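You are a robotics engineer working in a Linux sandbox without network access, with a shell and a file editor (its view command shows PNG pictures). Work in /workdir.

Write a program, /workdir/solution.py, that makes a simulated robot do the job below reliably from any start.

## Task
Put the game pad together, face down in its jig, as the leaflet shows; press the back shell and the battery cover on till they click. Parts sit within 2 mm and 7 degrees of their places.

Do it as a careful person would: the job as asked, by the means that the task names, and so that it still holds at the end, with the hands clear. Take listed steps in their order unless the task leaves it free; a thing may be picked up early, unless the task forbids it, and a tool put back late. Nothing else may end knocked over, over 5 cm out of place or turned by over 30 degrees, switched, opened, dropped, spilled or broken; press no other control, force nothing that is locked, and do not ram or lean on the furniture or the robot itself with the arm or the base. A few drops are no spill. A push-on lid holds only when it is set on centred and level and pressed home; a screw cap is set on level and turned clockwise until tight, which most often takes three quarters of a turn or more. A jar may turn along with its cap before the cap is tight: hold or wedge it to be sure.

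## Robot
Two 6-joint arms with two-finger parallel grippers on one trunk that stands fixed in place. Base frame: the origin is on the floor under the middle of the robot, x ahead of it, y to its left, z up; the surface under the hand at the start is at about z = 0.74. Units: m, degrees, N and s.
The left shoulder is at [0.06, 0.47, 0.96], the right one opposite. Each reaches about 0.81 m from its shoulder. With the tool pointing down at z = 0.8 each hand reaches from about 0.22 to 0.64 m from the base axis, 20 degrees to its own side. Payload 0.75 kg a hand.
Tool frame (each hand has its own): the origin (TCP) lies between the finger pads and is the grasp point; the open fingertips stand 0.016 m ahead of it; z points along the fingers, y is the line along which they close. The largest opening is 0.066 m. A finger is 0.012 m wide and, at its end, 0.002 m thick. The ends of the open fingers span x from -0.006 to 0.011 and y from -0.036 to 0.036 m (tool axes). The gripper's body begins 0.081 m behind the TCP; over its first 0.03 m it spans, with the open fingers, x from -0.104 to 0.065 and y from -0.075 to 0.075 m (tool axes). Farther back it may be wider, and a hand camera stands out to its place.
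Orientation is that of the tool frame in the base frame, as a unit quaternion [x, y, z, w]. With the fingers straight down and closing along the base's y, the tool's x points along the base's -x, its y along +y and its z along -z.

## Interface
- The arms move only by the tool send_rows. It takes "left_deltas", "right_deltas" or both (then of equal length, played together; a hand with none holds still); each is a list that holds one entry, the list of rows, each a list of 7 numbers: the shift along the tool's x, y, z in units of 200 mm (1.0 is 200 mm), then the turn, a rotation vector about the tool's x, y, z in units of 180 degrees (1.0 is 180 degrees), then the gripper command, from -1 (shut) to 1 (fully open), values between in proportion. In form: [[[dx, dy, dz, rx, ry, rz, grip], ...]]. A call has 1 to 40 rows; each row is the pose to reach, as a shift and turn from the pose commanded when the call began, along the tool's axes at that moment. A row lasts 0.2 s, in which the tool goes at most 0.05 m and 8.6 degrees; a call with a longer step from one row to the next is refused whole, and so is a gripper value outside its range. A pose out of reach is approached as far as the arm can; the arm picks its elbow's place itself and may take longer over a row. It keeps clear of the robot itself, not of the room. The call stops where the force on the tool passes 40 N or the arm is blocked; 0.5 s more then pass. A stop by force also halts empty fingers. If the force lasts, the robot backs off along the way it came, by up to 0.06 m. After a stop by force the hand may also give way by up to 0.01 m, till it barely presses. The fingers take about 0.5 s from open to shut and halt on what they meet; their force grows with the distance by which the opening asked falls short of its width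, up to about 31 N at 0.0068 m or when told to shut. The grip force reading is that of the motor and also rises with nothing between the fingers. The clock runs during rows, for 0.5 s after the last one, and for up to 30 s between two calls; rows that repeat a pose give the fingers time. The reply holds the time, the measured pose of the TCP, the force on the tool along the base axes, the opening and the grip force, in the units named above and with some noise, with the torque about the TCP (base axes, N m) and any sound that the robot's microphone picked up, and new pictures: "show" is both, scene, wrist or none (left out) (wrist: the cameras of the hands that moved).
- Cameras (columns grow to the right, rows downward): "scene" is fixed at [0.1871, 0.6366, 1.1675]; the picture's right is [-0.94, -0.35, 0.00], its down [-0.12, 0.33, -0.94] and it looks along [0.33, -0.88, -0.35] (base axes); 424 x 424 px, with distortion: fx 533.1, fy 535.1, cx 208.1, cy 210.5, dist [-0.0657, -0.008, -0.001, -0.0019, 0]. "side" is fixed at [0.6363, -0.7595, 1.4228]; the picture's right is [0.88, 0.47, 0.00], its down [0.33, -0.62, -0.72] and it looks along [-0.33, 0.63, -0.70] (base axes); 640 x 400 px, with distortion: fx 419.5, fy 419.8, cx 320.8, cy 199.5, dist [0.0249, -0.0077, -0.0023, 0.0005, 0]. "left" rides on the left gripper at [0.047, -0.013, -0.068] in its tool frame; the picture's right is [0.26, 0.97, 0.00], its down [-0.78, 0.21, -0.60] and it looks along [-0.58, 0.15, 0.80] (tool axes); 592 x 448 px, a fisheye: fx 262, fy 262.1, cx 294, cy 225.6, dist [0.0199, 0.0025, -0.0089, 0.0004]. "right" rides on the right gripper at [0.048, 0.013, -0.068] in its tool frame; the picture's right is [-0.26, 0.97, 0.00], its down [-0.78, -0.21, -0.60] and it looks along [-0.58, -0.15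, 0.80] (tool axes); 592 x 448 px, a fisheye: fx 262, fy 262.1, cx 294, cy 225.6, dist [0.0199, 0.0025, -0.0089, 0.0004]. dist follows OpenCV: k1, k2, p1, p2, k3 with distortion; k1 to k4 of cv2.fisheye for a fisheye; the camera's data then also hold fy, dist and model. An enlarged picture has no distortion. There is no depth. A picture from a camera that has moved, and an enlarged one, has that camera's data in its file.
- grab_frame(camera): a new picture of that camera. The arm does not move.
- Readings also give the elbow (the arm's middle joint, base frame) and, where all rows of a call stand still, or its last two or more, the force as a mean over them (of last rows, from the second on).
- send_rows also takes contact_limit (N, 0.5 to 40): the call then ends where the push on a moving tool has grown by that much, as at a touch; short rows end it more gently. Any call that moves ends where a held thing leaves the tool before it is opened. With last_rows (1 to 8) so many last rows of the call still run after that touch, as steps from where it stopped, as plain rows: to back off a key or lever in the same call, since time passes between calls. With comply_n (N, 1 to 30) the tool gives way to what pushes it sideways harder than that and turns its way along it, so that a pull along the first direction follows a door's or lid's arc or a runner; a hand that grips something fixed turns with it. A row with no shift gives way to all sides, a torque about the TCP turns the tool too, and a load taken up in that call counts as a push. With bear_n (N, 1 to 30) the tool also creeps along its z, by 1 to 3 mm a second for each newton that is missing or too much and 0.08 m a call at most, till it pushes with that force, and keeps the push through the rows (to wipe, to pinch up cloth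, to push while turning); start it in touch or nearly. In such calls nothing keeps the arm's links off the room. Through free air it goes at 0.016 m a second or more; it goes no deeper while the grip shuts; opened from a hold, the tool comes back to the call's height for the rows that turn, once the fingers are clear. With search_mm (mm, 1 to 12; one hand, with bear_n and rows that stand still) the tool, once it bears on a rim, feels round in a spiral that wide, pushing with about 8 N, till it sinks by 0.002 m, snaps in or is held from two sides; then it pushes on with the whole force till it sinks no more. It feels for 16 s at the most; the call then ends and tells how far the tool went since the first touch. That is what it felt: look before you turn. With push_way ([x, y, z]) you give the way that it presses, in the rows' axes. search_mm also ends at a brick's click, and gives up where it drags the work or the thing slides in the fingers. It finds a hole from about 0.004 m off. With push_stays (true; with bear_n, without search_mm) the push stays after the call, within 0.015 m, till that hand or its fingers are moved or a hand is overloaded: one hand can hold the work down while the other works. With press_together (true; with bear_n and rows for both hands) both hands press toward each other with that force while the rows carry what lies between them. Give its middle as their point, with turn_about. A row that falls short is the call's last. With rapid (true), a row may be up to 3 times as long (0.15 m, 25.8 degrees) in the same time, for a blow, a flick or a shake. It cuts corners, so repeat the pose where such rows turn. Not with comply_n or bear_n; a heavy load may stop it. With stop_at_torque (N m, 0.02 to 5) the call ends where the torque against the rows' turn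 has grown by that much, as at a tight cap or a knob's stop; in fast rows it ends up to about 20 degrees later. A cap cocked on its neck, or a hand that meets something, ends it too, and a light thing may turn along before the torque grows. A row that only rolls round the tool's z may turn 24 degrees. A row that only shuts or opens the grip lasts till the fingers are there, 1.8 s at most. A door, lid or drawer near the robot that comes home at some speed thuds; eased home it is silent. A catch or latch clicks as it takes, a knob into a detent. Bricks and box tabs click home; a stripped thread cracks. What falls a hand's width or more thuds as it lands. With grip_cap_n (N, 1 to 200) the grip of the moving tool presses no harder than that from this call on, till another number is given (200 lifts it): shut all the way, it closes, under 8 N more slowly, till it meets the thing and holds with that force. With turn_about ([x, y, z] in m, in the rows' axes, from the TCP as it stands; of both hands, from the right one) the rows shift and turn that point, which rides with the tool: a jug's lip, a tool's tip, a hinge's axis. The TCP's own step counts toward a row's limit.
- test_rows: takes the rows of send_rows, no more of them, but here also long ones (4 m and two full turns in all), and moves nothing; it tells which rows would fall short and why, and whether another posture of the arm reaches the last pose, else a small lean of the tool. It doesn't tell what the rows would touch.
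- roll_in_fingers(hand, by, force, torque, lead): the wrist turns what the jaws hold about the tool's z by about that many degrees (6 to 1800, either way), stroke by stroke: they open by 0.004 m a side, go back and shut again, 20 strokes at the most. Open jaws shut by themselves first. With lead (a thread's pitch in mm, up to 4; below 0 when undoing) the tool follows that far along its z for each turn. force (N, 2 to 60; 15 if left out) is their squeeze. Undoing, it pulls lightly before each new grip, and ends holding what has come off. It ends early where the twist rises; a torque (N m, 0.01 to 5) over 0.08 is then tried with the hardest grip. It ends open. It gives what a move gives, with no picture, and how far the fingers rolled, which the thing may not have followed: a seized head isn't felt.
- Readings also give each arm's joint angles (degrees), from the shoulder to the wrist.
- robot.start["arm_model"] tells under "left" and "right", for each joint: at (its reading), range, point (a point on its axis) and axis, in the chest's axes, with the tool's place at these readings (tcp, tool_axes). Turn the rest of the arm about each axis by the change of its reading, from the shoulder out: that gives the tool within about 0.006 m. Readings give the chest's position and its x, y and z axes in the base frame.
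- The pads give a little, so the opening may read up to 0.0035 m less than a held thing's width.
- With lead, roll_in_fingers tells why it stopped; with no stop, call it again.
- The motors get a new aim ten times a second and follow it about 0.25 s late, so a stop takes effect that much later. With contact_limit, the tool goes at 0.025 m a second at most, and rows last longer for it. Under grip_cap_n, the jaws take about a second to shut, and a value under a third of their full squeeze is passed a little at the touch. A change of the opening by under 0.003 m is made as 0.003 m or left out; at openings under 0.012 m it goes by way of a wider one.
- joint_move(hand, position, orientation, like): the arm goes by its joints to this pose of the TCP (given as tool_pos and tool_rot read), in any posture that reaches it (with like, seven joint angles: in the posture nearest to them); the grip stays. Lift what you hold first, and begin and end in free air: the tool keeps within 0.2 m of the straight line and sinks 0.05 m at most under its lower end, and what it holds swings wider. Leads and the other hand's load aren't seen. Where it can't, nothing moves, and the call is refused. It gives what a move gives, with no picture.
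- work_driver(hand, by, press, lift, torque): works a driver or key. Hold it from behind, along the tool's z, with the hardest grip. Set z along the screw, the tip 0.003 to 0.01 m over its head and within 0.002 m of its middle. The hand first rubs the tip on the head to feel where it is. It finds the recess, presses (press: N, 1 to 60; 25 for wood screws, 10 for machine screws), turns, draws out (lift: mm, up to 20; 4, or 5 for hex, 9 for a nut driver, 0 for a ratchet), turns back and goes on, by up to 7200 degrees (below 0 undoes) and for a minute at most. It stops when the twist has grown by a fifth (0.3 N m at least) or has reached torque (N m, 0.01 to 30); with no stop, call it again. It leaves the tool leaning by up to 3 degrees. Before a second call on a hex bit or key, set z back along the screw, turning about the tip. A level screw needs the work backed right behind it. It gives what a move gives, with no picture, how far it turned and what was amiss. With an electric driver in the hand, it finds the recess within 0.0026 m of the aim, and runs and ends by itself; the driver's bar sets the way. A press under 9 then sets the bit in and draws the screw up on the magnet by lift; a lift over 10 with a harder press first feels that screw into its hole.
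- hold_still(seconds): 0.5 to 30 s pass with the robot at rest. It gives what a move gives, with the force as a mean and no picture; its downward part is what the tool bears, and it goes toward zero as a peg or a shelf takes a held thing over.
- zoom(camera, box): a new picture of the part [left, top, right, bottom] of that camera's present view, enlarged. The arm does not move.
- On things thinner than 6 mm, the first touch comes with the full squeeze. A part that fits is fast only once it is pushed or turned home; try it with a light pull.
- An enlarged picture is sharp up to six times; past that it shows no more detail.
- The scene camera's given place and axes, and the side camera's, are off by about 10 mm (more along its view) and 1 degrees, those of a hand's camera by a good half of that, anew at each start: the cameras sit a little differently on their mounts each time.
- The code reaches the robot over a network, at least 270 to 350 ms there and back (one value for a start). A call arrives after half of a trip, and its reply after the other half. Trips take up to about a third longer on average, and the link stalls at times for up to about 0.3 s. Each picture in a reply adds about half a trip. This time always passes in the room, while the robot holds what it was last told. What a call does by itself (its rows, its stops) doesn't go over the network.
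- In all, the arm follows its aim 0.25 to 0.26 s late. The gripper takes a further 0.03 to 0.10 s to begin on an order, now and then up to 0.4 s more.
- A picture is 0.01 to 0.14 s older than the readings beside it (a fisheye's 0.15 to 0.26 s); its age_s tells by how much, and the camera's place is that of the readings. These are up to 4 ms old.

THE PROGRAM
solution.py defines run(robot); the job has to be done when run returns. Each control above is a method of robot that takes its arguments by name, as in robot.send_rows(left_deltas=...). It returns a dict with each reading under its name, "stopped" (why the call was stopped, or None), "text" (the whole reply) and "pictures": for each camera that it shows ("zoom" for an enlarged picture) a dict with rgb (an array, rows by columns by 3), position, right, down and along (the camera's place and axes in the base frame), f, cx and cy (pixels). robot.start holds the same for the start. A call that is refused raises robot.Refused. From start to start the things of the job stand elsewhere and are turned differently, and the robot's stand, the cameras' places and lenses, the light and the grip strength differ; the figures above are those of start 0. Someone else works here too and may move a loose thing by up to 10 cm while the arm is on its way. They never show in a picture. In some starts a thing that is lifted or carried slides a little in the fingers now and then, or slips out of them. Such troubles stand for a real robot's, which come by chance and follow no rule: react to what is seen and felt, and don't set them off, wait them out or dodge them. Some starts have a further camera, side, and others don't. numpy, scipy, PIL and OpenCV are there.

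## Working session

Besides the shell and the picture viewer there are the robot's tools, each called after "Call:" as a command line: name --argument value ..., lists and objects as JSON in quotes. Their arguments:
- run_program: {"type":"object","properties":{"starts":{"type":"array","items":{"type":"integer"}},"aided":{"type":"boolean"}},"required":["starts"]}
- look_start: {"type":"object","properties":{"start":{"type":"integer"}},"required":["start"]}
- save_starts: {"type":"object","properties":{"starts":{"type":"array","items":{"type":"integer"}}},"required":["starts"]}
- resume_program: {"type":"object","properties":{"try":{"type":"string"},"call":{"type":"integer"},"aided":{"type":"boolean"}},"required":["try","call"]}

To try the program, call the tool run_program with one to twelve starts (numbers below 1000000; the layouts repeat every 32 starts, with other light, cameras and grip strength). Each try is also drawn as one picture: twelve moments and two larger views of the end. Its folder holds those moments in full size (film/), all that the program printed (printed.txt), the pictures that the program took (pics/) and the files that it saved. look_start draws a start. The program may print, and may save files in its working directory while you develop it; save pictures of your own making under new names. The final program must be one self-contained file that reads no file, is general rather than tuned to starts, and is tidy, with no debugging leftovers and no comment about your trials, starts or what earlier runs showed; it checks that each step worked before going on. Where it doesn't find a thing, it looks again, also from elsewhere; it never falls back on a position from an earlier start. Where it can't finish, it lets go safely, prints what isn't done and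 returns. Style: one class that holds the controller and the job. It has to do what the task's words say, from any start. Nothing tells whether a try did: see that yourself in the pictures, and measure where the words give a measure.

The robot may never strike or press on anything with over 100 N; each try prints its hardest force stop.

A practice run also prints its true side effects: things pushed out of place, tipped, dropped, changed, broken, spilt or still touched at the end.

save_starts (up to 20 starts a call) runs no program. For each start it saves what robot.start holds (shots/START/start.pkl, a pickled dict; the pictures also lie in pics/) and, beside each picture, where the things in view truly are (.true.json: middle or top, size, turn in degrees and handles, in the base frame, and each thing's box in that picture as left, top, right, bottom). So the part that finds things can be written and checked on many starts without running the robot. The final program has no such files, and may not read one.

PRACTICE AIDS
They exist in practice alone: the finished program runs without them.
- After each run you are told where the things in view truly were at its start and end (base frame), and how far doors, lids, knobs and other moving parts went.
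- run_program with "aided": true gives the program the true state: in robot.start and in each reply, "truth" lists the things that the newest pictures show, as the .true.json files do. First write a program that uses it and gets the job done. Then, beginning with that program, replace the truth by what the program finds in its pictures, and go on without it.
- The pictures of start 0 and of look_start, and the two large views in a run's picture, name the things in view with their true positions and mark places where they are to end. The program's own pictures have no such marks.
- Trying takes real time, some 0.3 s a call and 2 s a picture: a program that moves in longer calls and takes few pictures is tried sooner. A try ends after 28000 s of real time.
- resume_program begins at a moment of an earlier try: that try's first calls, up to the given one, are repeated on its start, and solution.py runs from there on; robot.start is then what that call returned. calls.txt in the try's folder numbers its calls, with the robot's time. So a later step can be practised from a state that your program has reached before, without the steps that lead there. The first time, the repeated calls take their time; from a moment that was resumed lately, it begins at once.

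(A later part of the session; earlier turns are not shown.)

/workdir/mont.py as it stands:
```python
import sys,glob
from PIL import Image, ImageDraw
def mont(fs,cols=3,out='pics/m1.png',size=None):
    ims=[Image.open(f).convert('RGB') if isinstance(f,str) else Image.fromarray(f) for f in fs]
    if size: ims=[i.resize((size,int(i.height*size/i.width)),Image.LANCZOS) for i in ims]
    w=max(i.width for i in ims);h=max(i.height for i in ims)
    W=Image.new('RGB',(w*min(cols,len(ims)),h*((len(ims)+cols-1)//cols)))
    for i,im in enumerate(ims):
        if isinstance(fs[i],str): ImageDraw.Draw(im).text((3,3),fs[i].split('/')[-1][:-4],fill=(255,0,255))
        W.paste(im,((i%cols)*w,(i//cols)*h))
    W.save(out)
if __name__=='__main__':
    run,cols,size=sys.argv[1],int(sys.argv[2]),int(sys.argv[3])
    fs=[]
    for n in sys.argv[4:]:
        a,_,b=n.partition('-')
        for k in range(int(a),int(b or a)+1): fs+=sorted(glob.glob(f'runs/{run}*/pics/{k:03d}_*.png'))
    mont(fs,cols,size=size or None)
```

Call:
run_program --starts '[716,717,718,719,720,721,722,723,724,725,726,727]'

```text
start 716: the program ran to its end; ended at 836 s after 363 calls; force stops 0; side effects: none; picture: runs/094_start716/film.png
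truly, at the start (base frame, m): orange pad button middle [0.405, -0.068, 0.746], turned 121.0 degrees; cream pad button middle [0.37, -0.052, 0.746], turned -11.0 degrees; cream pad button middle [0.33, -0.337, 0.746], turned -109.0 degrees; orange pad button middle [0.594, -0.033, 0.746], turned -127.0 degrees; direction key middle [0.332, -0.124, 0.746], turned 66.0 degrees; start key strip middle [0.556, -0.095, 0.745], turned -60.0 degrees; contact rubber middle [0.394, 0.187, 0.756], turned -122.0 degrees; contact rubber middle [0.354, 0.122, 0.756], turned -122.0 degrees; pad circuit board middle [0.426, 0.122, 0.758], turned -122.0 degrees; battery pack middle [0.372, -0.272, 0.744], turned -11.0 degrees; back shell middle [0.53, -0.337, 0.749], turned -54.0 degrees; battery cover middle [0.3, -0.254, 0.746], turned 63.0 degrees; front shell middle [0.475, -0.1, 0.759], turned -90.0 degrees; ribbed rest middle [0.4, 0.138, 0.747], turned -122.0 degrees; alcohol bottle middle [0.375, -0.482, 0.783], turned -80.0 degrees; swab tube middle [0.455, -0.481, 0.783], turned -85.0 degrees
truly, at the end (base frame, m): orange pad button middle [0.475, -0.13, 0.753], turned 92.0 degrees; cream pad button middle [0.487, -0.142, 0.753], turned -103.0 degrees; cream pad button middle [0.475, -0.154, 0.753], turned -123.0 degrees; orange pad button middle [0.463, -0.142, 0.753], turned -81.0 degrees; direction key middle [0.475, -0.058, 0.753], turned 90.0 degrees; start key strip middle [0.469, -0.1, 0.753], turned -90.0 degrees; contact rubber middle [0.475, -0.058, 0.761], turned -180.0 degrees; contact rubber middle [0.475, -0.142, 0.761], turned -90.0 degrees; pad circuit board middle [0.475, -0.1, 0.766], turned -90.0 degrees; battery pack middle [0.475, -0.1, 0.778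], turned -90.0 degrees; back shell middle [0.475, -0.1, 0.768], turned 90.0 degrees; battery cover middle [0.475, -0.1, 0.779], turned 90.0 degrees; yellow lead middle [0.372, 0.381, 0.743]; polish bottle middle [0.3, -0.482, 0.776], turned -95.0 degrees; alcohol bottle middle [0.375, -0.482, 0.783], turned -80.0 degrees; swab tube middle [0.455, -0.481, 0.783], turned -85.0 degrees
The game pad is assembled.

start 717: the program ran to its end; ended at 911 s after 360 calls; force stops 0; side effects: none; picture: runs/094_start717/film.png
truly, at the start (base frame, m): orange pad button middle [0.378, -0.192, 0.746], turned -76.0 degrees; cream pad button middle [0.42, -0.102, 0.746], turned -58.0 degrees; cream pad button middle [0.55, -0.13, 0.746], turned 39.0 degrees; orange pad button middle [0.366, -0.227, 0.746], turned 64.0 degrees; direction key middle [0.384, 0.194, 0.746], turned 92.0 degrees; start key strip middle [0.37, 0.06, 0.745], turned -18.0 degrees; contact rubber middle [0.539, 0.24, 0.756], turned -90.0 degrees; contact rubber middle [0.54, 0.164, 0.756], turned -90.0 degrees; pad circuit board middle [0.601, 0.202, 0.758], turned -90.0 degrees; battery pack middle [0.551, -0.189, 0.744], turned -25.0 degrees; back shell middle [0.579, -0.282, 0.749], turned 11.0 degrees; battery cover middle [0.345, -0.058, 0.746], turned 67.0 degrees; swab tube middle [0.505, -0.381, 0.783], turned -85.0 degrees; alcohol bottle middle [0.425, -0.382, 0.783], turned -80.0 degrees; polish bottle middle [0.35, -0.382, 0.776], turned -95.0 degrees; contact spray can middle [0.585, -0.38, 0.792], turned -105.0 degrees
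truly, at the end (base frame, m): orange pad button middle [0.513, -0.042, 0.753], turned 0.0 degrees; cream pad button middle [0.537, -0.042, 0.753], turned 13.0 degrees; cream pad button middle [0.525, -0.054, 0.753], turned 70.0 degrees; orange pad button middle [0.525, -0.03, 0.753], turned 109.0 degrees; direction key middle [0.525, 0.042, 0.753], turned 0.0 degrees; start key strip middle [0.519, 0.0, 0.753], turned 90.0 degrees; contact rubber middle [0.525, -0.042, 0.761], turned -90.0 degrees; contact rubber middle [0.525, 0.042, 0.761], turned -180.0 degrees; pad circuit board middle [0.525, 0.0, 0.766], turned -90.0 degrees; battery pack middle [0.525, 0.0, 0.778], turned 90.0 degrees; back shell middle [0.525, 0.0, 0.768], turned 90.0 degrees; battery cover middle [0.525, 0.0, 0.779], turned 90.0 degrees; polish bottle middle [0.35, -0.382, 0.776], turned -95.0 degrees; alcohol bottle middle [0.425, -0.382, 0.783], turned -80.0 degrees; swab tube middle [0.505, -0.381, 0.783], turned -85.0 degrees; yellow lead middle [0.422, 0.481, 0.743]
The game pad is assembled.

start 718: the program ran to its end; ended at 895 s after 381 calls; force stops 0; side effects: none; picture: runs/094_start718/film.png
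truly, at the start (base frame, m): orange pad button middle [0.398, -0.016, 0.746], turned -64.0 degrees; cream pad button middle [0.372, -0.096, 0.746], turned 138.0 degrees; cream pad button middle [0.386, 0.017, 0.746], turned 94.0 degrees; orange pad button middle [0.297, -0.124, 0.746], turned -133.0 degrees; direction key middle [0.505, 0.387, 0.746], turned 116.0 degrees; start key strip middle [0.299, 0.084, 0.745], turned -178.0 degrees; contact rubber middle [0.489, 0.296, 0.756], turned -90.0 degrees; contact rubber middle [0.489, 0.22, 0.756], turned -90.0 degrees; pad circuit board middle [0.55, 0.258, 0.758], turned -90.0 degrees; battery pack middle [0.391, 0.204, 0.744], turned 69.0 degrees; back shell middle [0.529, -0.127, 0.749], turned 29.0 degrees; battery cover middle [0.392, -0.169, 0.746], turned -88.0 degrees; yellow plug middle [0.484, 0.497, 0.746], turned -90.0 degrees; ribbed rest middle [0.52, 0.258, 0.747], turned -90.0 degrees; yellow lead middle [0.372, 0.531, 0.743]; test monitor middle [0.615, 0.615, 0.847], turned -90.0 degrees
truly, at the end (base frame, m): orange pad button middle [0.463, 0.009, 0.753], turned -32.0 degrees; cream pad button middle [0.487, 0.008, 0.753], turned 146.0 degrees; cream pad button middle [0.475, -0.004, 0.753], turned 83.0 degrees; orange pad button middle [0.475, 0.02, 0.753], turned -105.0 degrees; direction key middle [0.475, 0.092, 0.753], turned 91.0 degrees; start key strip middle [0.469, 0.05, 0.753], turned -90.0 degrees; contact rubber middle [0.475, 0.092, 0.761], turned -180.0 degrees; contact rubber middle [0.475, 0.008, 0.761], turned -90.0 degrees; pad circuit board middle [0.475, 0.05, 0.766], turned -90.0 degrees; battery pack middle [0.475, 0.051, 0.778], turned 90.0 degrees; back shell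 middle [0.475, 0.05, 0.768], turned 90.0 degrees; battery cover middle [0.475, 0.05, 0.779], turned -90.0 degrees; polish bottle middle [0.3, -0.332, 0.776], turned -95.0 degrees; alcohol bottle middle [0.375, -0.332, 0.783], turned -80.0 degrees; swab tube middle [0.455, -0.331, 0.783], turned -85.0 degrees; contact spray can middle [0.535, -0.33, 0.792], turned -105.0 degrees
The game pad is assembled.

start 719: the program ran to its end; ended at 903 s after 389 calls; force stops 0; side effects: none; picture: runs/094_start719/film.png
truly, at the start (base frame, m): orange pad button middle [0.561, -0.173, 0.746], turned 59.0 degrees; cream pad button middle [0.405, -0.086, 0.746], turned -166.0 degrees; cream pad button middle [0.573, -0.092, 0.746], turned -138.0 degrees; orange pad button middle [0.546, -0.242, 0.746], turned 14.0 degrees; direction key middle [0.376, -0.274, 0.746], turned 27.0 degrees; start key strip middle [0.45, -0.421, 0.745], turned -110.0 degrees; contact rubber middle [0.491, 0.111, 0.756], turned -81.0 degrees; contact rubber middle [0.503, 0.036, 0.756], turned -81.0 degrees; pad circuit board middle [0.557, 0.083, 0.758], turned -81.0 degrees; battery pack middle [0.354, -0.126, 0.744], turned 31.0 degrees; back shell middle [0.563, -0.366, 0.749], turned -83.0 degrees; battery cover middle [0.452, -0.284, 0.746], turned -85.0 degrees; swab tube middle [0.455, -0.531, 0.783], turned -85.0 degrees; contact spray can middle [0.535, -0.53, 0.792], turned -105.0 degrees; alcohol bottle middle [0.375, -0.532, 0.783], turned -80.0 degrees; ribbed rest middle [0.528, 0.078, 0.747], turned -81.0 degrees
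truly, at the end (base frame, m): orange pad button middle [0.463, -0.192, 0.753], turned 104.0 degrees; cream pad button middle [0.487, -0.192, 0.753], turned 89.0 degrees; cream pad button middle [0.475, -0.204, 0.753], turned -94.0 degrees; orange pad button middle [0.475, -0.18, 0.753], turned 1.0 degrees; direction key middle [0.475, -0.108, 0.753], turned 90.0 degrees; start key strip middle [0.469, -0.15, 0.753], turned -90.0 degrees; contact rubber middle [0.475, -0.108, 0.761], turned 0.0 degrees; contact rubber middle [0.474, -0.192, 0.761], turned -90.0 degrees; pad circuit board middle [0.476, -0.15, 0.766], turned -90.0 degrees; battery pack middle [0.475, -0.15, 0.778], turned 90.0 degrees; back shell middle [0.475, -0.15, 0.768], turned -90.0 degrees; battery cover middle [0.475, -0.15, 0.779], turned -90.0 degrees; yellow lead middle [0.372, 0.331, 0.743]; yellow plug middle [0.484, 0.297, 0.746], turned -90.0 degrees; polish bottle middle [0.3, -0.532, 0.776], turned -95.0 degrees; alcohol bottle middle [0.375, -0.532, 0.783], turned -80.0 degrees
The game pad is assembled.

start 720: the program ran to its end; ended at 905 s after 386 calls; force stops 0; side effects: none; picture: runs/094_start720/film.png
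truly, at the start (base frame, m): orange pad button middle [0.404, -0.115, 0.746], turned 150.0 degrees; cream pad button middle [0.402, -0.319, 0.746], turned -113.0 degrees; cream pad button middle [0.457, -0.123, 0.746], turned 173.0 degrees; orange pad button middle [0.641, -0.308, 0.746], turned -73.0 degrees; direction key middle [0.374, 0.064, 0.746], turned 73.0 degrees; start key strip middle [0.636, 0.089, 0.745], turned 120.0 degrees; contact rubber middle [0.501, 0.224, 0.756], turned -97.0 degrees; contact rubber middle [0.492, 0.148, 0.756], turned -97.0 degrees; pad circuit board middle [0.557, 0.178, 0.758], turned -97.0 degrees; battery pack middle [0.44, 0.026, 0.744], turned 58.0 degrees; back shell middle [0.521, -0.271, 0.749], turned 178.0 degrees; battery cover middle [0.381, -0.238, 0.746], turned 28.0 degrees; front shell middle [0.525, -0.05, 0.759], turned -90.0 degrees; alcohol bottle middle [0.425, -0.432, 0.783], turned -80.0 degrees; polish bottle middle [0.35, -0.432, 0.776], turned -95.0 degrees; swab tube middle [0.505, -0.431, 0.783], turned -85.0 degrees
truly, at the end (base frame, m): orange pad button middle [0.525, -0.08, 0.753], turned 75.0 degrees; cream pad button middle [0.537, -0.092, 0.753], turned 8.0 degrees; cream pad button middle [0.525, -0.104, 0.753], turned -106.0 degrees; orange pad button middle [0.513, -0.092, 0.753], turned 12.0 degrees; direction key middle [0.525, -0.008, 0.753], turned 90.0 degrees; start key strip middle [0.519, -0.05, 0.753], turned 90.0 degrees; contact rubber middle [0.525, -0.092, 0.761], turned -90.0 degrees; contact rubber middle [0.525, -0.008, 0.761], turned 0.0 degrees; pad circuit board middle [0.524, -0.05, 0.766], turned -90.0 degrees; battery pack middle [0.525, -0.05, 0.778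], turned 90.0 degrees; back shell middle [0.525, -0.05, 0.768], turned -90.0 degrees; battery cover middle [0.525, -0.05, 0.779], turned -90.0 degrees; polish bottle middle [0.35, -0.432, 0.776], turned -95.0 degrees; alcohol bottle middle [0.425, -0.432, 0.783], turned -80.0 degrees; yellow lead middle [0.422, 0.431, 0.743]; swab tube middle [0.505, -0.431, 0.783], turned -85.0 degrees
The game pad is assembled.

start 721: the program ran to its end; ended at 883 s after 374 calls; force stops 0; side effects: none; picture: runs/094_start721/film.png
truly, at the start (base frame, m): orange pad button middle [0.394, -0.102, 0.746], turned 15.0 degrees; cream pad button middle [0.32, -0.33, 0.746], turned 176.0 degrees; cream pad button middle [0.305, 0.008, 0.746], turned 162.0 degrees; orange pad button middle [0.445, -0.2, 0.746], turned -72.0 degrees; direction key middle [0.452, 0.312, 0.746], turned 111.0 degrees; start key strip middle [0.383, 0.179, 0.745], turned 40.0 degrees; contact rubber middle [0.51, 0.166, 0.756], turned -98.0 degrees; contact rubber middle [0.5, 0.09, 0.756], turned -98.0 degrees; pad circuit board middle [0.566, 0.12, 0.758], turned -98.0 degrees; battery pack middle [0.442, -0.329, 0.744], turned -38.0 degrees; back shell middle [0.54, -0.26, 0.749], turned -85.0 degrees; battery cover middle [0.336, -0.196, 0.746], turned 178.0 degrees; front shell middle [0.475, -0.05, 0.759], turned -90.0 degrees; ribbed rest middle [0.536, 0.124, 0.747], turned -98.0 degrees; swab tube middle [0.455, -0.431, 0.783], turned -85.0 degrees; alcohol bottle middle [0.375, -0.432, 0.783], turned -80.0 degrees
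truly, at the end (base frame, m): orange pad button middle [0.475, -0.08, 0.753], turned -18.0 degrees; cream pad button middle [0.487, -0.092, 0.753], turned -34.0 degrees; direction key middle [0.475, -0.008, 0.753], turned 1.0 degrees; start key strip middle [0.469, -0.05, 0.753], turned -89.0 degrees; contact rubber middle [0.475, -0.092, 0.761], turned -90.0 degrees; contact rubber middle [0.475, -0.008, 0.761], turned 180.0 degrees; pad circuit board middle [0.474, -0.05, 0.766], turned -90.0 degrees; battery pack middle [0.475, -0.05, 0.778], turned 90.0 degrees; back shell middle [0.475, -0.05, 0.768], turned -90.0 degrees; battery cover middle [0.475, -0.05, 0.779], turned -90.0 degrees; polish bottle middle [0.3, -0.432, 0.776], turned -95.0 degrees; alcohol bottle middle [0.375, -0.432, 0.783], turned -80.0 degrees; yellow lead middle [0.372, 0.431, 0.743]; swab tube middle [0.455, -0.431, 0.783], turned -85.0 degrees; yellow plug middle [0.484, 0.397, 0.746], turned -90.0 degrees; contact spray can middle [0.535, -0.43, 0.792], turned -105.0 degrees
The game pad is assembled.

start 722: the program ran to its end; ended at 779 s after 351 calls; force stops 0; side effects: none; picture: runs/094_start722/film.png
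truly, at the start (base frame, m): orange pad button middle [0.582, -0.133, 0.746], turned -52.0 degrees; cream pad button middle [0.334, -0.252, 0.746], turned 161.0 degrees; cream pad button middle [0.374, -0.039, 0.746], turned -28.0 degrees; orange pad button middle [0.304, -0.274, 0.746], turned 4.0 degrees; direction key middle [0.396, -0.206, 0.746], turned -167.0 degrees; start key strip middle [0.289, -0.088, 0.745], turned 107.0 degrees; contact rubber middle [0.43, 0.142, 0.756], turned -118.0 degrees; contact rubber middle [0.395, 0.075, 0.756], turned -118.0 degrees; pad circuit board middle [0.466, 0.08, 0.758], turned -118.0 degrees; battery pack middle [0.382, -0.138, 0.744], turned 122.0 degrees; back shell middle [0.521, -0.352, 0.749], turned 94.0 degrees; battery cover middle [0.312, -0.163, 0.746], turned 103.0 degrees; ribbed rest middle [0.44, 0.094, 0.747], turned -118.0 degrees; front shell middle [0.475, -0.15, 0.759], turned -90.0 degrees; alcohol bottle middle [0.375, -0.532, 0.783], turned -80.0 degrees; swab tube middle [0.455, -0.531, 0.783], turned -85.0 degrees
truly, at the end (base frame, m): orange pad button middle [0.463, -0.192, 0.753], turned -9.0 degrees; cream pad button middle [0.487, -0.192, 0.753], turned 86.0 degrees; cream pad button middle [0.475, -0.204, 0.753], turned 16.0 degrees; orange pad button middle [0.475, -0.18, 0.753], turned -26.0 degrees; direction key middle [0.475, -0.108, 0.753], turned -180.0 degrees; start key strip middle [0.469, -0.15, 0.753], turned 90.0 degrees; contact rubber middle [0.475, -0.192, 0.761], turned -90.0 degrees; contact rubber middle [0.475, -0.108, 0.761], turned -180.0 degrees; pad circuit board middle [0.475, -0.15, 0.766], turned -90.0 degrees; battery pack middle [0.475, -0.15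, 0.778], turned 90.0 degrees; back shell middle [0.475, -0.15, 0.768], turned 90.0 degrees; battery cover middle [0.475, -0.15, 0.779], turned 90.0 degrees; yellow lead middle [0.372, 0.331, 0.743]; polish bottle middle [0.3, -0.532, 0.776], turned -95.0 degrees; yellow plug middle [0.484, 0.297, 0.746], turned -90.0 degrees; alcohol bottle middle [0.375, -0.532, 0.783], turned -80.0 degrees
The game pad is assembled.

start 723: the program ran to its end; ended at 845 s after 356 calls; force stops 0; side effects: none; picture: runs/094_start723/film.png
truly, at the start (base frame, m): orange pad button middle [0.559, 0.118, 0.746], turned 163.0 degrees; cream pad button middle [0.399, 0.009, 0.746], turned -118.0 degrees; cream pad button middle [0.511, -0.199, 0.746], turned -47.0 degrees; orange pad button middle [0.433, -0.126, 0.746], turned 105.0 degrees; direction key middle [0.344, 0.036, 0.746], turned -16.0 degrees; start key strip middle [0.356, 0.259, 0.745], turned 177.0 degrees; contact rubber middle [0.426, 0.311, 0.756], turned -83.0 degrees; contact rubber middle [0.436, 0.235, 0.756], turned -83.0 degrees; pad circuit board middle [0.491, 0.281, 0.758], turned -83.0 degrees; battery pack middle [0.31, -0.217, 0.744], turned -51.0 degrees; back shell middle [0.578, -0.116, 0.749], turned 95.0 degrees; battery cover middle [0.329, 0.136, 0.746], turned 64.0 degrees; front shell middle [0.475, 0.05, 0.759], turned -90.0 degrees; ribbed rest middle [0.462, 0.277, 0.747], turned -83.0 degrees; polish bottle middle [0.3, -0.332, 0.776], turned -95.0 degrees; alcohol bottle middle [0.375, -0.332, 0.783], turned -80.0 degrees
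truly, at the end (base frame, m): orange pad button middle [0.463, 0.008, 0.753], turned 103.0 degrees; cream pad button middle [0.487, 0.008, 0.753], turned -87.0 degrees; cream pad button middle [0.475, -0.004, 0.753], turned 17.0 degrees; orange pad button middle [0.475, 0.02, 0.753], turned 75.0 degrees; direction key middle [0.475, 0.092, 0.753], turned -90.0 degrees; start key strip middle [0.469, 0.05, 0.753], turned -91.0 degrees; contact rubber middle [0.475, 0.092, 0.761], turned 180.0 degrees; contact rubber middle [0.475, 0.008, 0.761], turned -90.0 degrees; pad circuit board middle [0.474, 0.05, 0.766], turned -90.0 degrees; battery pack middle [0.475, 0.05, 0.778], turned -90.0 degrees; back shell middle [0.475, 0.05, 0.768], turned 90.0 degrees; battery cover middle [0.475, 0.05, 0.779], turned 90.0 degrees; polish bottle middle [0.3, -0.332, 0.776], turned -95.0 degrees; alcohol bottle middle [0.375, -0.332, 0.783], turned -80.0 degrees; swab tube middle [0.455, -0.331, 0.783], turned -85.0 degrees; ribbed rest middle [0.462, 0.277, 0.747], turned -83.0 degrees
The game pad is assembled.

start 724: the program ran to its end; ended at 978 s after 430 calls; force stops 0; side effects: none; picture: runs/094_start724/film.png
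truly, at the start (base frame, m): orange pad button middle [0.57, -0.248, 0.746], turned 61.0 degrees; cream pad button middle [0.394, -0.191, 0.746], turned -117.0 degrees; cream pad button middle [0.4, -0.064, 0.746], turned -55.0 degrees; orange pad button middle [0.459, -0.258, 0.746], turned 16.0 degrees; direction key middle [0.437, 0.125, 0.746], turned -152.0 degrees; start key strip middle [0.342, -0.033, 0.745], turned 71.0 degrees; contact rubber middle [0.533, 0.188, 0.756], turned -78.0 degrees; contact rubber middle [0.548, 0.114, 0.756], turned -78.0 degrees; pad circuit board middle [0.6, 0.163, 0.758], turned -78.0 degrees; battery pack middle [0.404, -0.121, 0.744], turned 7.0 degrees; back shell middle [0.526, -0.341, 0.749], turned -166.0 degrees; battery cover middle [0.613, -0.187, 0.746], turned -18.0 degrees; front shell middle [0.525, -0.1, 0.759], turned -90.0 degrees; alcohol bottle middle [0.425, -0.482, 0.783], turned -80.0 degrees; polish bottle middle [0.35, -0.482, 0.776], turned -95.0 degrees; swab tube middle [0.505, -0.481, 0.783], turned -85.0 degrees
truly, at the end (base frame, m): orange pad button middle [0.513, -0.143, 0.753], turned 107.0 degrees; cream pad button middle [0.525, -0.154, 0.753], turned -88.0 degrees; cream pad button middle [0.537, -0.142, 0.753], turned -129.0 degrees; orange pad button middle [0.525, -0.13, 0.753], turned 1.0 degrees; direction key middle [0.525, -0.058, 0.753], turned 180.0 degrees; start key strip middle [0.519, -0.1, 0.753], turned 89.0 degrees; contact rubber middle [0.525, -0.058, 0.761], turned -180.0 degrees; contact rubber middle [0.525, -0.142, 0.761], turned -90.0 degrees; pad circuit board middle [0.525, -0.1, 0.766], turned -90.0 degrees; battery pack middle [0.525, -0.1, 0.778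], turned -90.0 degrees; back shell middle [0.525, -0.1, 0.768], turned -90.0 degrees; battery cover middle [0.525, -0.1, 0.779], turned -90.0 degrees; polish bottle middle [0.35, -0.482, 0.776], turned -95.0 degrees; yellow lead middle [0.422, 0.381, 0.743]; alcohol bottle middle [0.425, -0.482, 0.783], turned -80.0 degrees; swab tube middle [0.505, -0.481, 0.783], turned -85.0 degrees
The game pad is assembled.

start 725: the program ran to its end; ended at 861 s after 373 calls; force stops 0; side effects: none; picture: runs/094_start725/film.png
truly, at the start (base frame, m): orange pad button middle [0.323, -0.335, 0.746], turned -100.0 degrees; cream pad button middle [0.318, -0.132, 0.746], turned -75.0 degrees; cream pad button middle [0.589, -0.068, 0.746], turned 164.0 degrees; orange pad button middle [0.304, -0.089, 0.746], turned 93.0 degrees; direction key middle [0.369, 0.072, 0.746], turned 91.0 degrees; start key strip middle [0.379, -0.091, 0.745], turned -78.0 degrees; contact rubber middle [0.505, 0.099, 0.756], turned -94.0 degrees; contact rubber middle [0.499, 0.023, 0.756], turned -94.0 degrees; pad circuit board middle [0.563, 0.056, 0.758], turned -94.0 degrees; battery pack middle [0.39, -0.293, 0.744], turned -137.0 degrees; back shell middle [0.438, -0.407, 0.749], turned -165.0 degrees; battery cover middle [0.307, -0.014, 0.746], turned -97.0 degrees; alcohol bottle middle [0.375, -0.532, 0.783], turned -80.0 degrees; swab tube middle [0.455, -0.531, 0.783], turned -85.0 degrees; polish bottle middle [0.3, -0.532, 0.776], turned -95.0 degrees; front shell middle [0.475, -0.15, 0.759], turned -90.0 degrees
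truly, at the end (base frame, m): orange pad button middle [0.463, -0.192, 0.753], turned -102.0 degrees; cream pad button middle [0.487, -0.192, 0.753], turned -179.0 degrees; cream pad button middle [0.475, -0.204, 0.753], turned 118.0 degrees; orange pad button middle [0.475, -0.18, 0.753], turned 49.0 degrees; direction key middle [0.475, -0.108, 0.753], turned 90.0 degrees; start key strip middle [0.469, -0.15, 0.753], turned -91.0 degrees; contact rubber middle [0.475, -0.108, 0.761], turned -180.0 degrees; contact rubber middle [0.475, -0.192, 0.761], turned -90.0 degrees; pad circuit board middle [0.475, -0.15, 0.766], turned -90.0 degrees; battery pack middle [0.475, -0.15, 0.778], turned -90.0 degrees; back shell middle [0.475, -0.15, 0.768], turned -90.0 degrees; battery cover middle [0.475, -0.15, 0.779], turned -90.0 degrees; yellow lead middle [0.372, 0.331, 0.743]; polish bottle middle [0.3, -0.532, 0.776], turned -95.0 degrees; alcohol bottle middle [0.375, -0.532, 0.783], turned -80.0 degrees; swab tube middle [0.455, -0.531, 0.783], turned -85.0 degrees
The game pad is assembled.

start 726: the program ran to its end; ended at 896 s after 382 calls; force stops 0; side effects: none; picture: runs/094_start726/film.png
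truly, at the start (base frame, m): orange pad button middle [0.384, -0.114, 0.746], turned 148.0 degrees; cream pad button middle [0.418, -0.18, 0.746], turned 81.0 degrees; cream pad button middle [0.591, -0.122, 0.746], turned -111.0 degrees; orange pad button middle [0.586, -0.05, 0.746], turned 37.0 degrees; direction key middle [0.442, 0.163, 0.746], turned -34.0 degrees; start key strip middle [0.41, -0.036, 0.745], turned -121.0 degrees; contact rubber middle [0.565, 0.23, 0.756], turned -90.0 degrees; contact rubber middle [0.565, 0.154, 0.756], turned -90.0 degrees; pad circuit board middle [0.626, 0.192, 0.758], turned -90.0 degrees; battery pack middle [0.427, 0.046, 0.744], turned -49.0 degrees; back shell middle [0.499, -0.211, 0.749], turned 72.0 degrees; battery cover middle [0.63, 0.046, 0.746], turned 135.0 degrees; alcohol bottle middle [0.425, -0.382, 0.783], turned -80.0 degrees; polish bottle middle [0.35, -0.382, 0.776], turned -95.0 degrees; swab tube middle [0.505, -0.381, 0.783], turned -85.0 degrees; front shell middle [0.525, 0.0, 0.759], turned -90.0 degrees
truly, at the end (base frame, m): orange pad button middle [0.525, -0.03, 0.753], turned 58.0 degrees; cream pad button middle [0.537, -0.042, 0.753], turned 166.0 degrees; cream pad button middle [0.525, -0.054, 0.753], turned -66.0 degrees; orange pad button middle [0.513, -0.042, 0.753], turned 45.0 degrees; direction key middle [0.525, 0.042, 0.753], turned -90.0 degrees; start key strip middle [0.519, 0.0, 0.753], turned -91.0 degrees; contact rubber middle [0.525, -0.042, 0.761], turned -90.0 degrees; contact rubber middle [0.525, 0.042, 0.761], turned 180.0 degrees; pad circuit board middle [0.525, 0.0, 0.766], turned -90.0 degrees; battery pack middle [0.525, 0.0, 0.778], turned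 -90.0 degrees; back shell middle [0.525, 0.0, 0.768], turned 90.0 degrees; battery cover middle [0.525, 0.0, 0.779], turned 90.0 degrees; polish bottle middle [0.35, -0.382, 0.776], turned -95.0 degrees; alcohol bottle middle [0.425, -0.382, 0.783], turned -80.0 degrees; swab tube middle [0.505, -0.381, 0.783], turned -85.0 degrees; yellow lead middle [0.422, 0.481, 0.743]
The game pad is assembled.

start 727: the program ran to its end; ended at 826 s after 353 calls; force stops 0; side effects: none; picture: runs/094_start727/film.png
truly, at the start (base frame, m): orange pad button middle [0.324, -0.15, 0.746], turned 2.0 degrees; cream pad button middle [0.498, -0.176, 0.746], turned 80.0 degrees; cream pad button middle [0.444, -0.251, 0.746], turned -143.0 degrees; orange pad button middle [0.361, -0.105, 0.746], turned -148.0 degrees; direction key middle [0.338, 0.063, 0.746], turned -65.0 degrees; start key strip middle [0.345, -0.222, 0.745], turned -122.0 degrees; contact rubber middle [0.474, 0.299, 0.756], turned -93.0 degrees; contact rubber middle [0.47, 0.223, 0.756], turned -93.0 degrees; pad circuit board middle [0.533, 0.257, 0.758], turned -93.0 degrees; battery pack middle [0.344, 0.233, 0.744], turned 89.0 degrees; back shell middle [0.558, -0.228, 0.749], turned -87.0 degrees; battery cover middle [0.363, 0.141, 0.746], turned 153.0 degrees; front shell middle [0.475, 0.0, 0.759], turned -90.0 degrees; ribbed rest middle [0.503, 0.259, 0.747], turned -93.0 degrees; yellow plug middle [0.484, 0.447, 0.746], turned -90.0 degrees; yellow lead middle [0.372, 0.481, 0.743]
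truly, at the end (base frame, m): orange pad button middle [0.463, -0.042, 0.753], turned 64.0 degrees; cream pad button middle [0.475, -0.054, 0.753], turned 106.0 degrees; cream pad button middle [0.487, -0.042, 0.753], turned -48.0 degrees; orange pad button middle [0.475, -0.03, 0.753], turned -147.0 degrees; direction key middle [0.475, 0.042, 0.753], turned -90.0 degrees; start key strip middle [0.469, 0.0, 0.753], turned -91.0 degrees; contact rubber middle [0.475, 0.042, 0.761], turned 180.0 degrees; contact rubber middle [0.475, -0.042, 0.761], turned -90.0 degrees; pad circuit board middle [0.475, 0.0, 0.766], turned -90.0 degrees; battery pack middle [0.475, 0.0, 0.778], turned -90.0 degrees; back shell middle [0.475, 0.0, 0.768], turned -90.0 degrees; battery cover middle [0.475, 0.0, 0.779], turned -90.0 degrees; polish bottle middle [0.3, -0.382, 0.776], turned -95.0 degrees; alcohol bottle middle [0.375, -0.382, 0.783], turned -80.0 degrees; swab tube middle [0.455, -0.381, 0.783], turned -85.0 degrees; yellow lead middle [0.372, 0.481, 0.743]
The game pad is assembled.
```

```bash
cd /workdir && python - <<'EOF'
from mont import mont
import glob
fs=sorted(glob.glob('runs/094_start721/pics/*zoom.png')); n=len(fs)
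mont(fs[int(n*.55):int(n*.55)+20],5,size=256)
mont([sorted(glob.glob(r+'/pics/*zoom.png'))[-1] for r in sorted(glob.glob('runs/094*'))],4,out='pics/m2.png',size=280)
EOF
```

```text
(no output)
```

View /workdir/pics/m1.png

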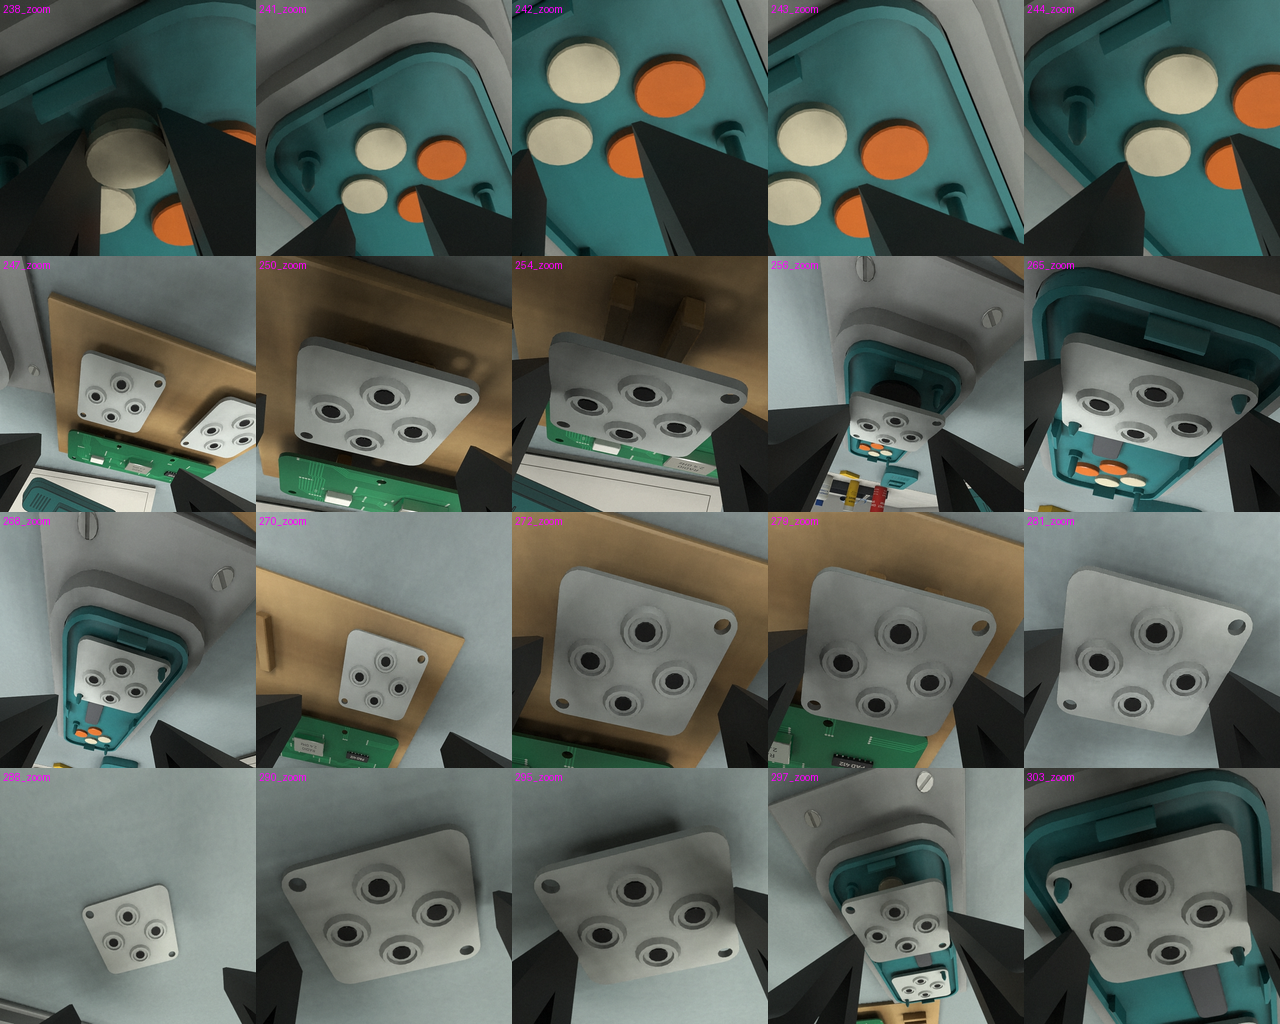

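View /workdir/pics/m2.png

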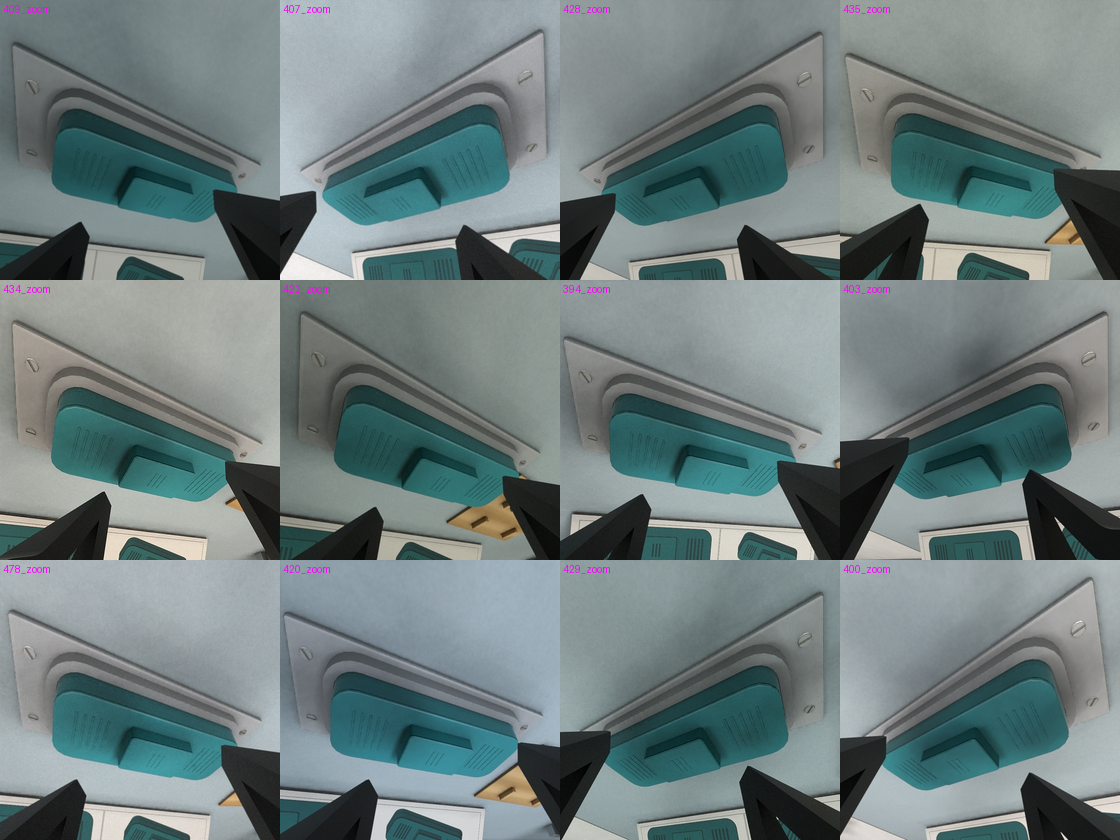

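```bash
cd /workdir && cmp solution.py core.py && echo same && python -m py_compile solution.py && wc -l solution.py && grep -nE "open\(|pickle|imwrite|np\.load|np\.save|truth|\.json" solution.py; grep -nE "^(import|from|class|def) " solution.py; grep -niE "#.*(start [0-9]|run [0-9]|trial|earlier|debug|todo)" solution.py
```

```text
same
1783 solution.py
7:from collections import Counter
8:from contextlib import suppress
9:from itertools import product
10:from types import SimpleNamespace as Record
12:import cv2
13:import numpy as np
14:from numpy.linalg import inv, norm
15:from scipy import ndimage
16:from scipy.optimize import least_squares, linprog
17:from scipy.spatial import ConvexHull
18:from scipy.spatial.transform import Rotation
23:def rotation(vector):
27:def pose(position=(0, 0, 0), axes=np.eye(3)):
33:def flat(x=0, y=0, z=0, yaw=0):
38:def downward(position, heading, tilt):
43:def step(change):
48:def difference(start, end):
54:def apply(matrix, points):
58:def spread(x, y, z, tilt, yaw, pitch=None):
63:def carry_spread(covariance, placed):
70:def lean(matrix):
75:def yaw_of(matrix):
80:def lowest_tip(hand):
85:def wrap(angle):
89:def ramp(value, low, high):
93:def merit(fit):
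97:def disc(radius):
101:def outline(length, width, radius, z, at=(0, 0), corner_points=9):
112:def circle(radius, z, at=(0, 0)):
116:def solid(*outlines, hollow=False):
123:def block(length, width, radius, bottom, top, at=(0, 0), bevels=(0, 0), corner_points=9, hollow=False):
130:def peg(radius, bottom, top, at=(0, 0), bevels=(0, 0)):
134:def surface(shape, placed):
139:def postures(shape):
150:def perch(x, y):
286:class Unreachable(RuntimeError):
290:class GamePadAssembler:
1782:def run(robot):
```

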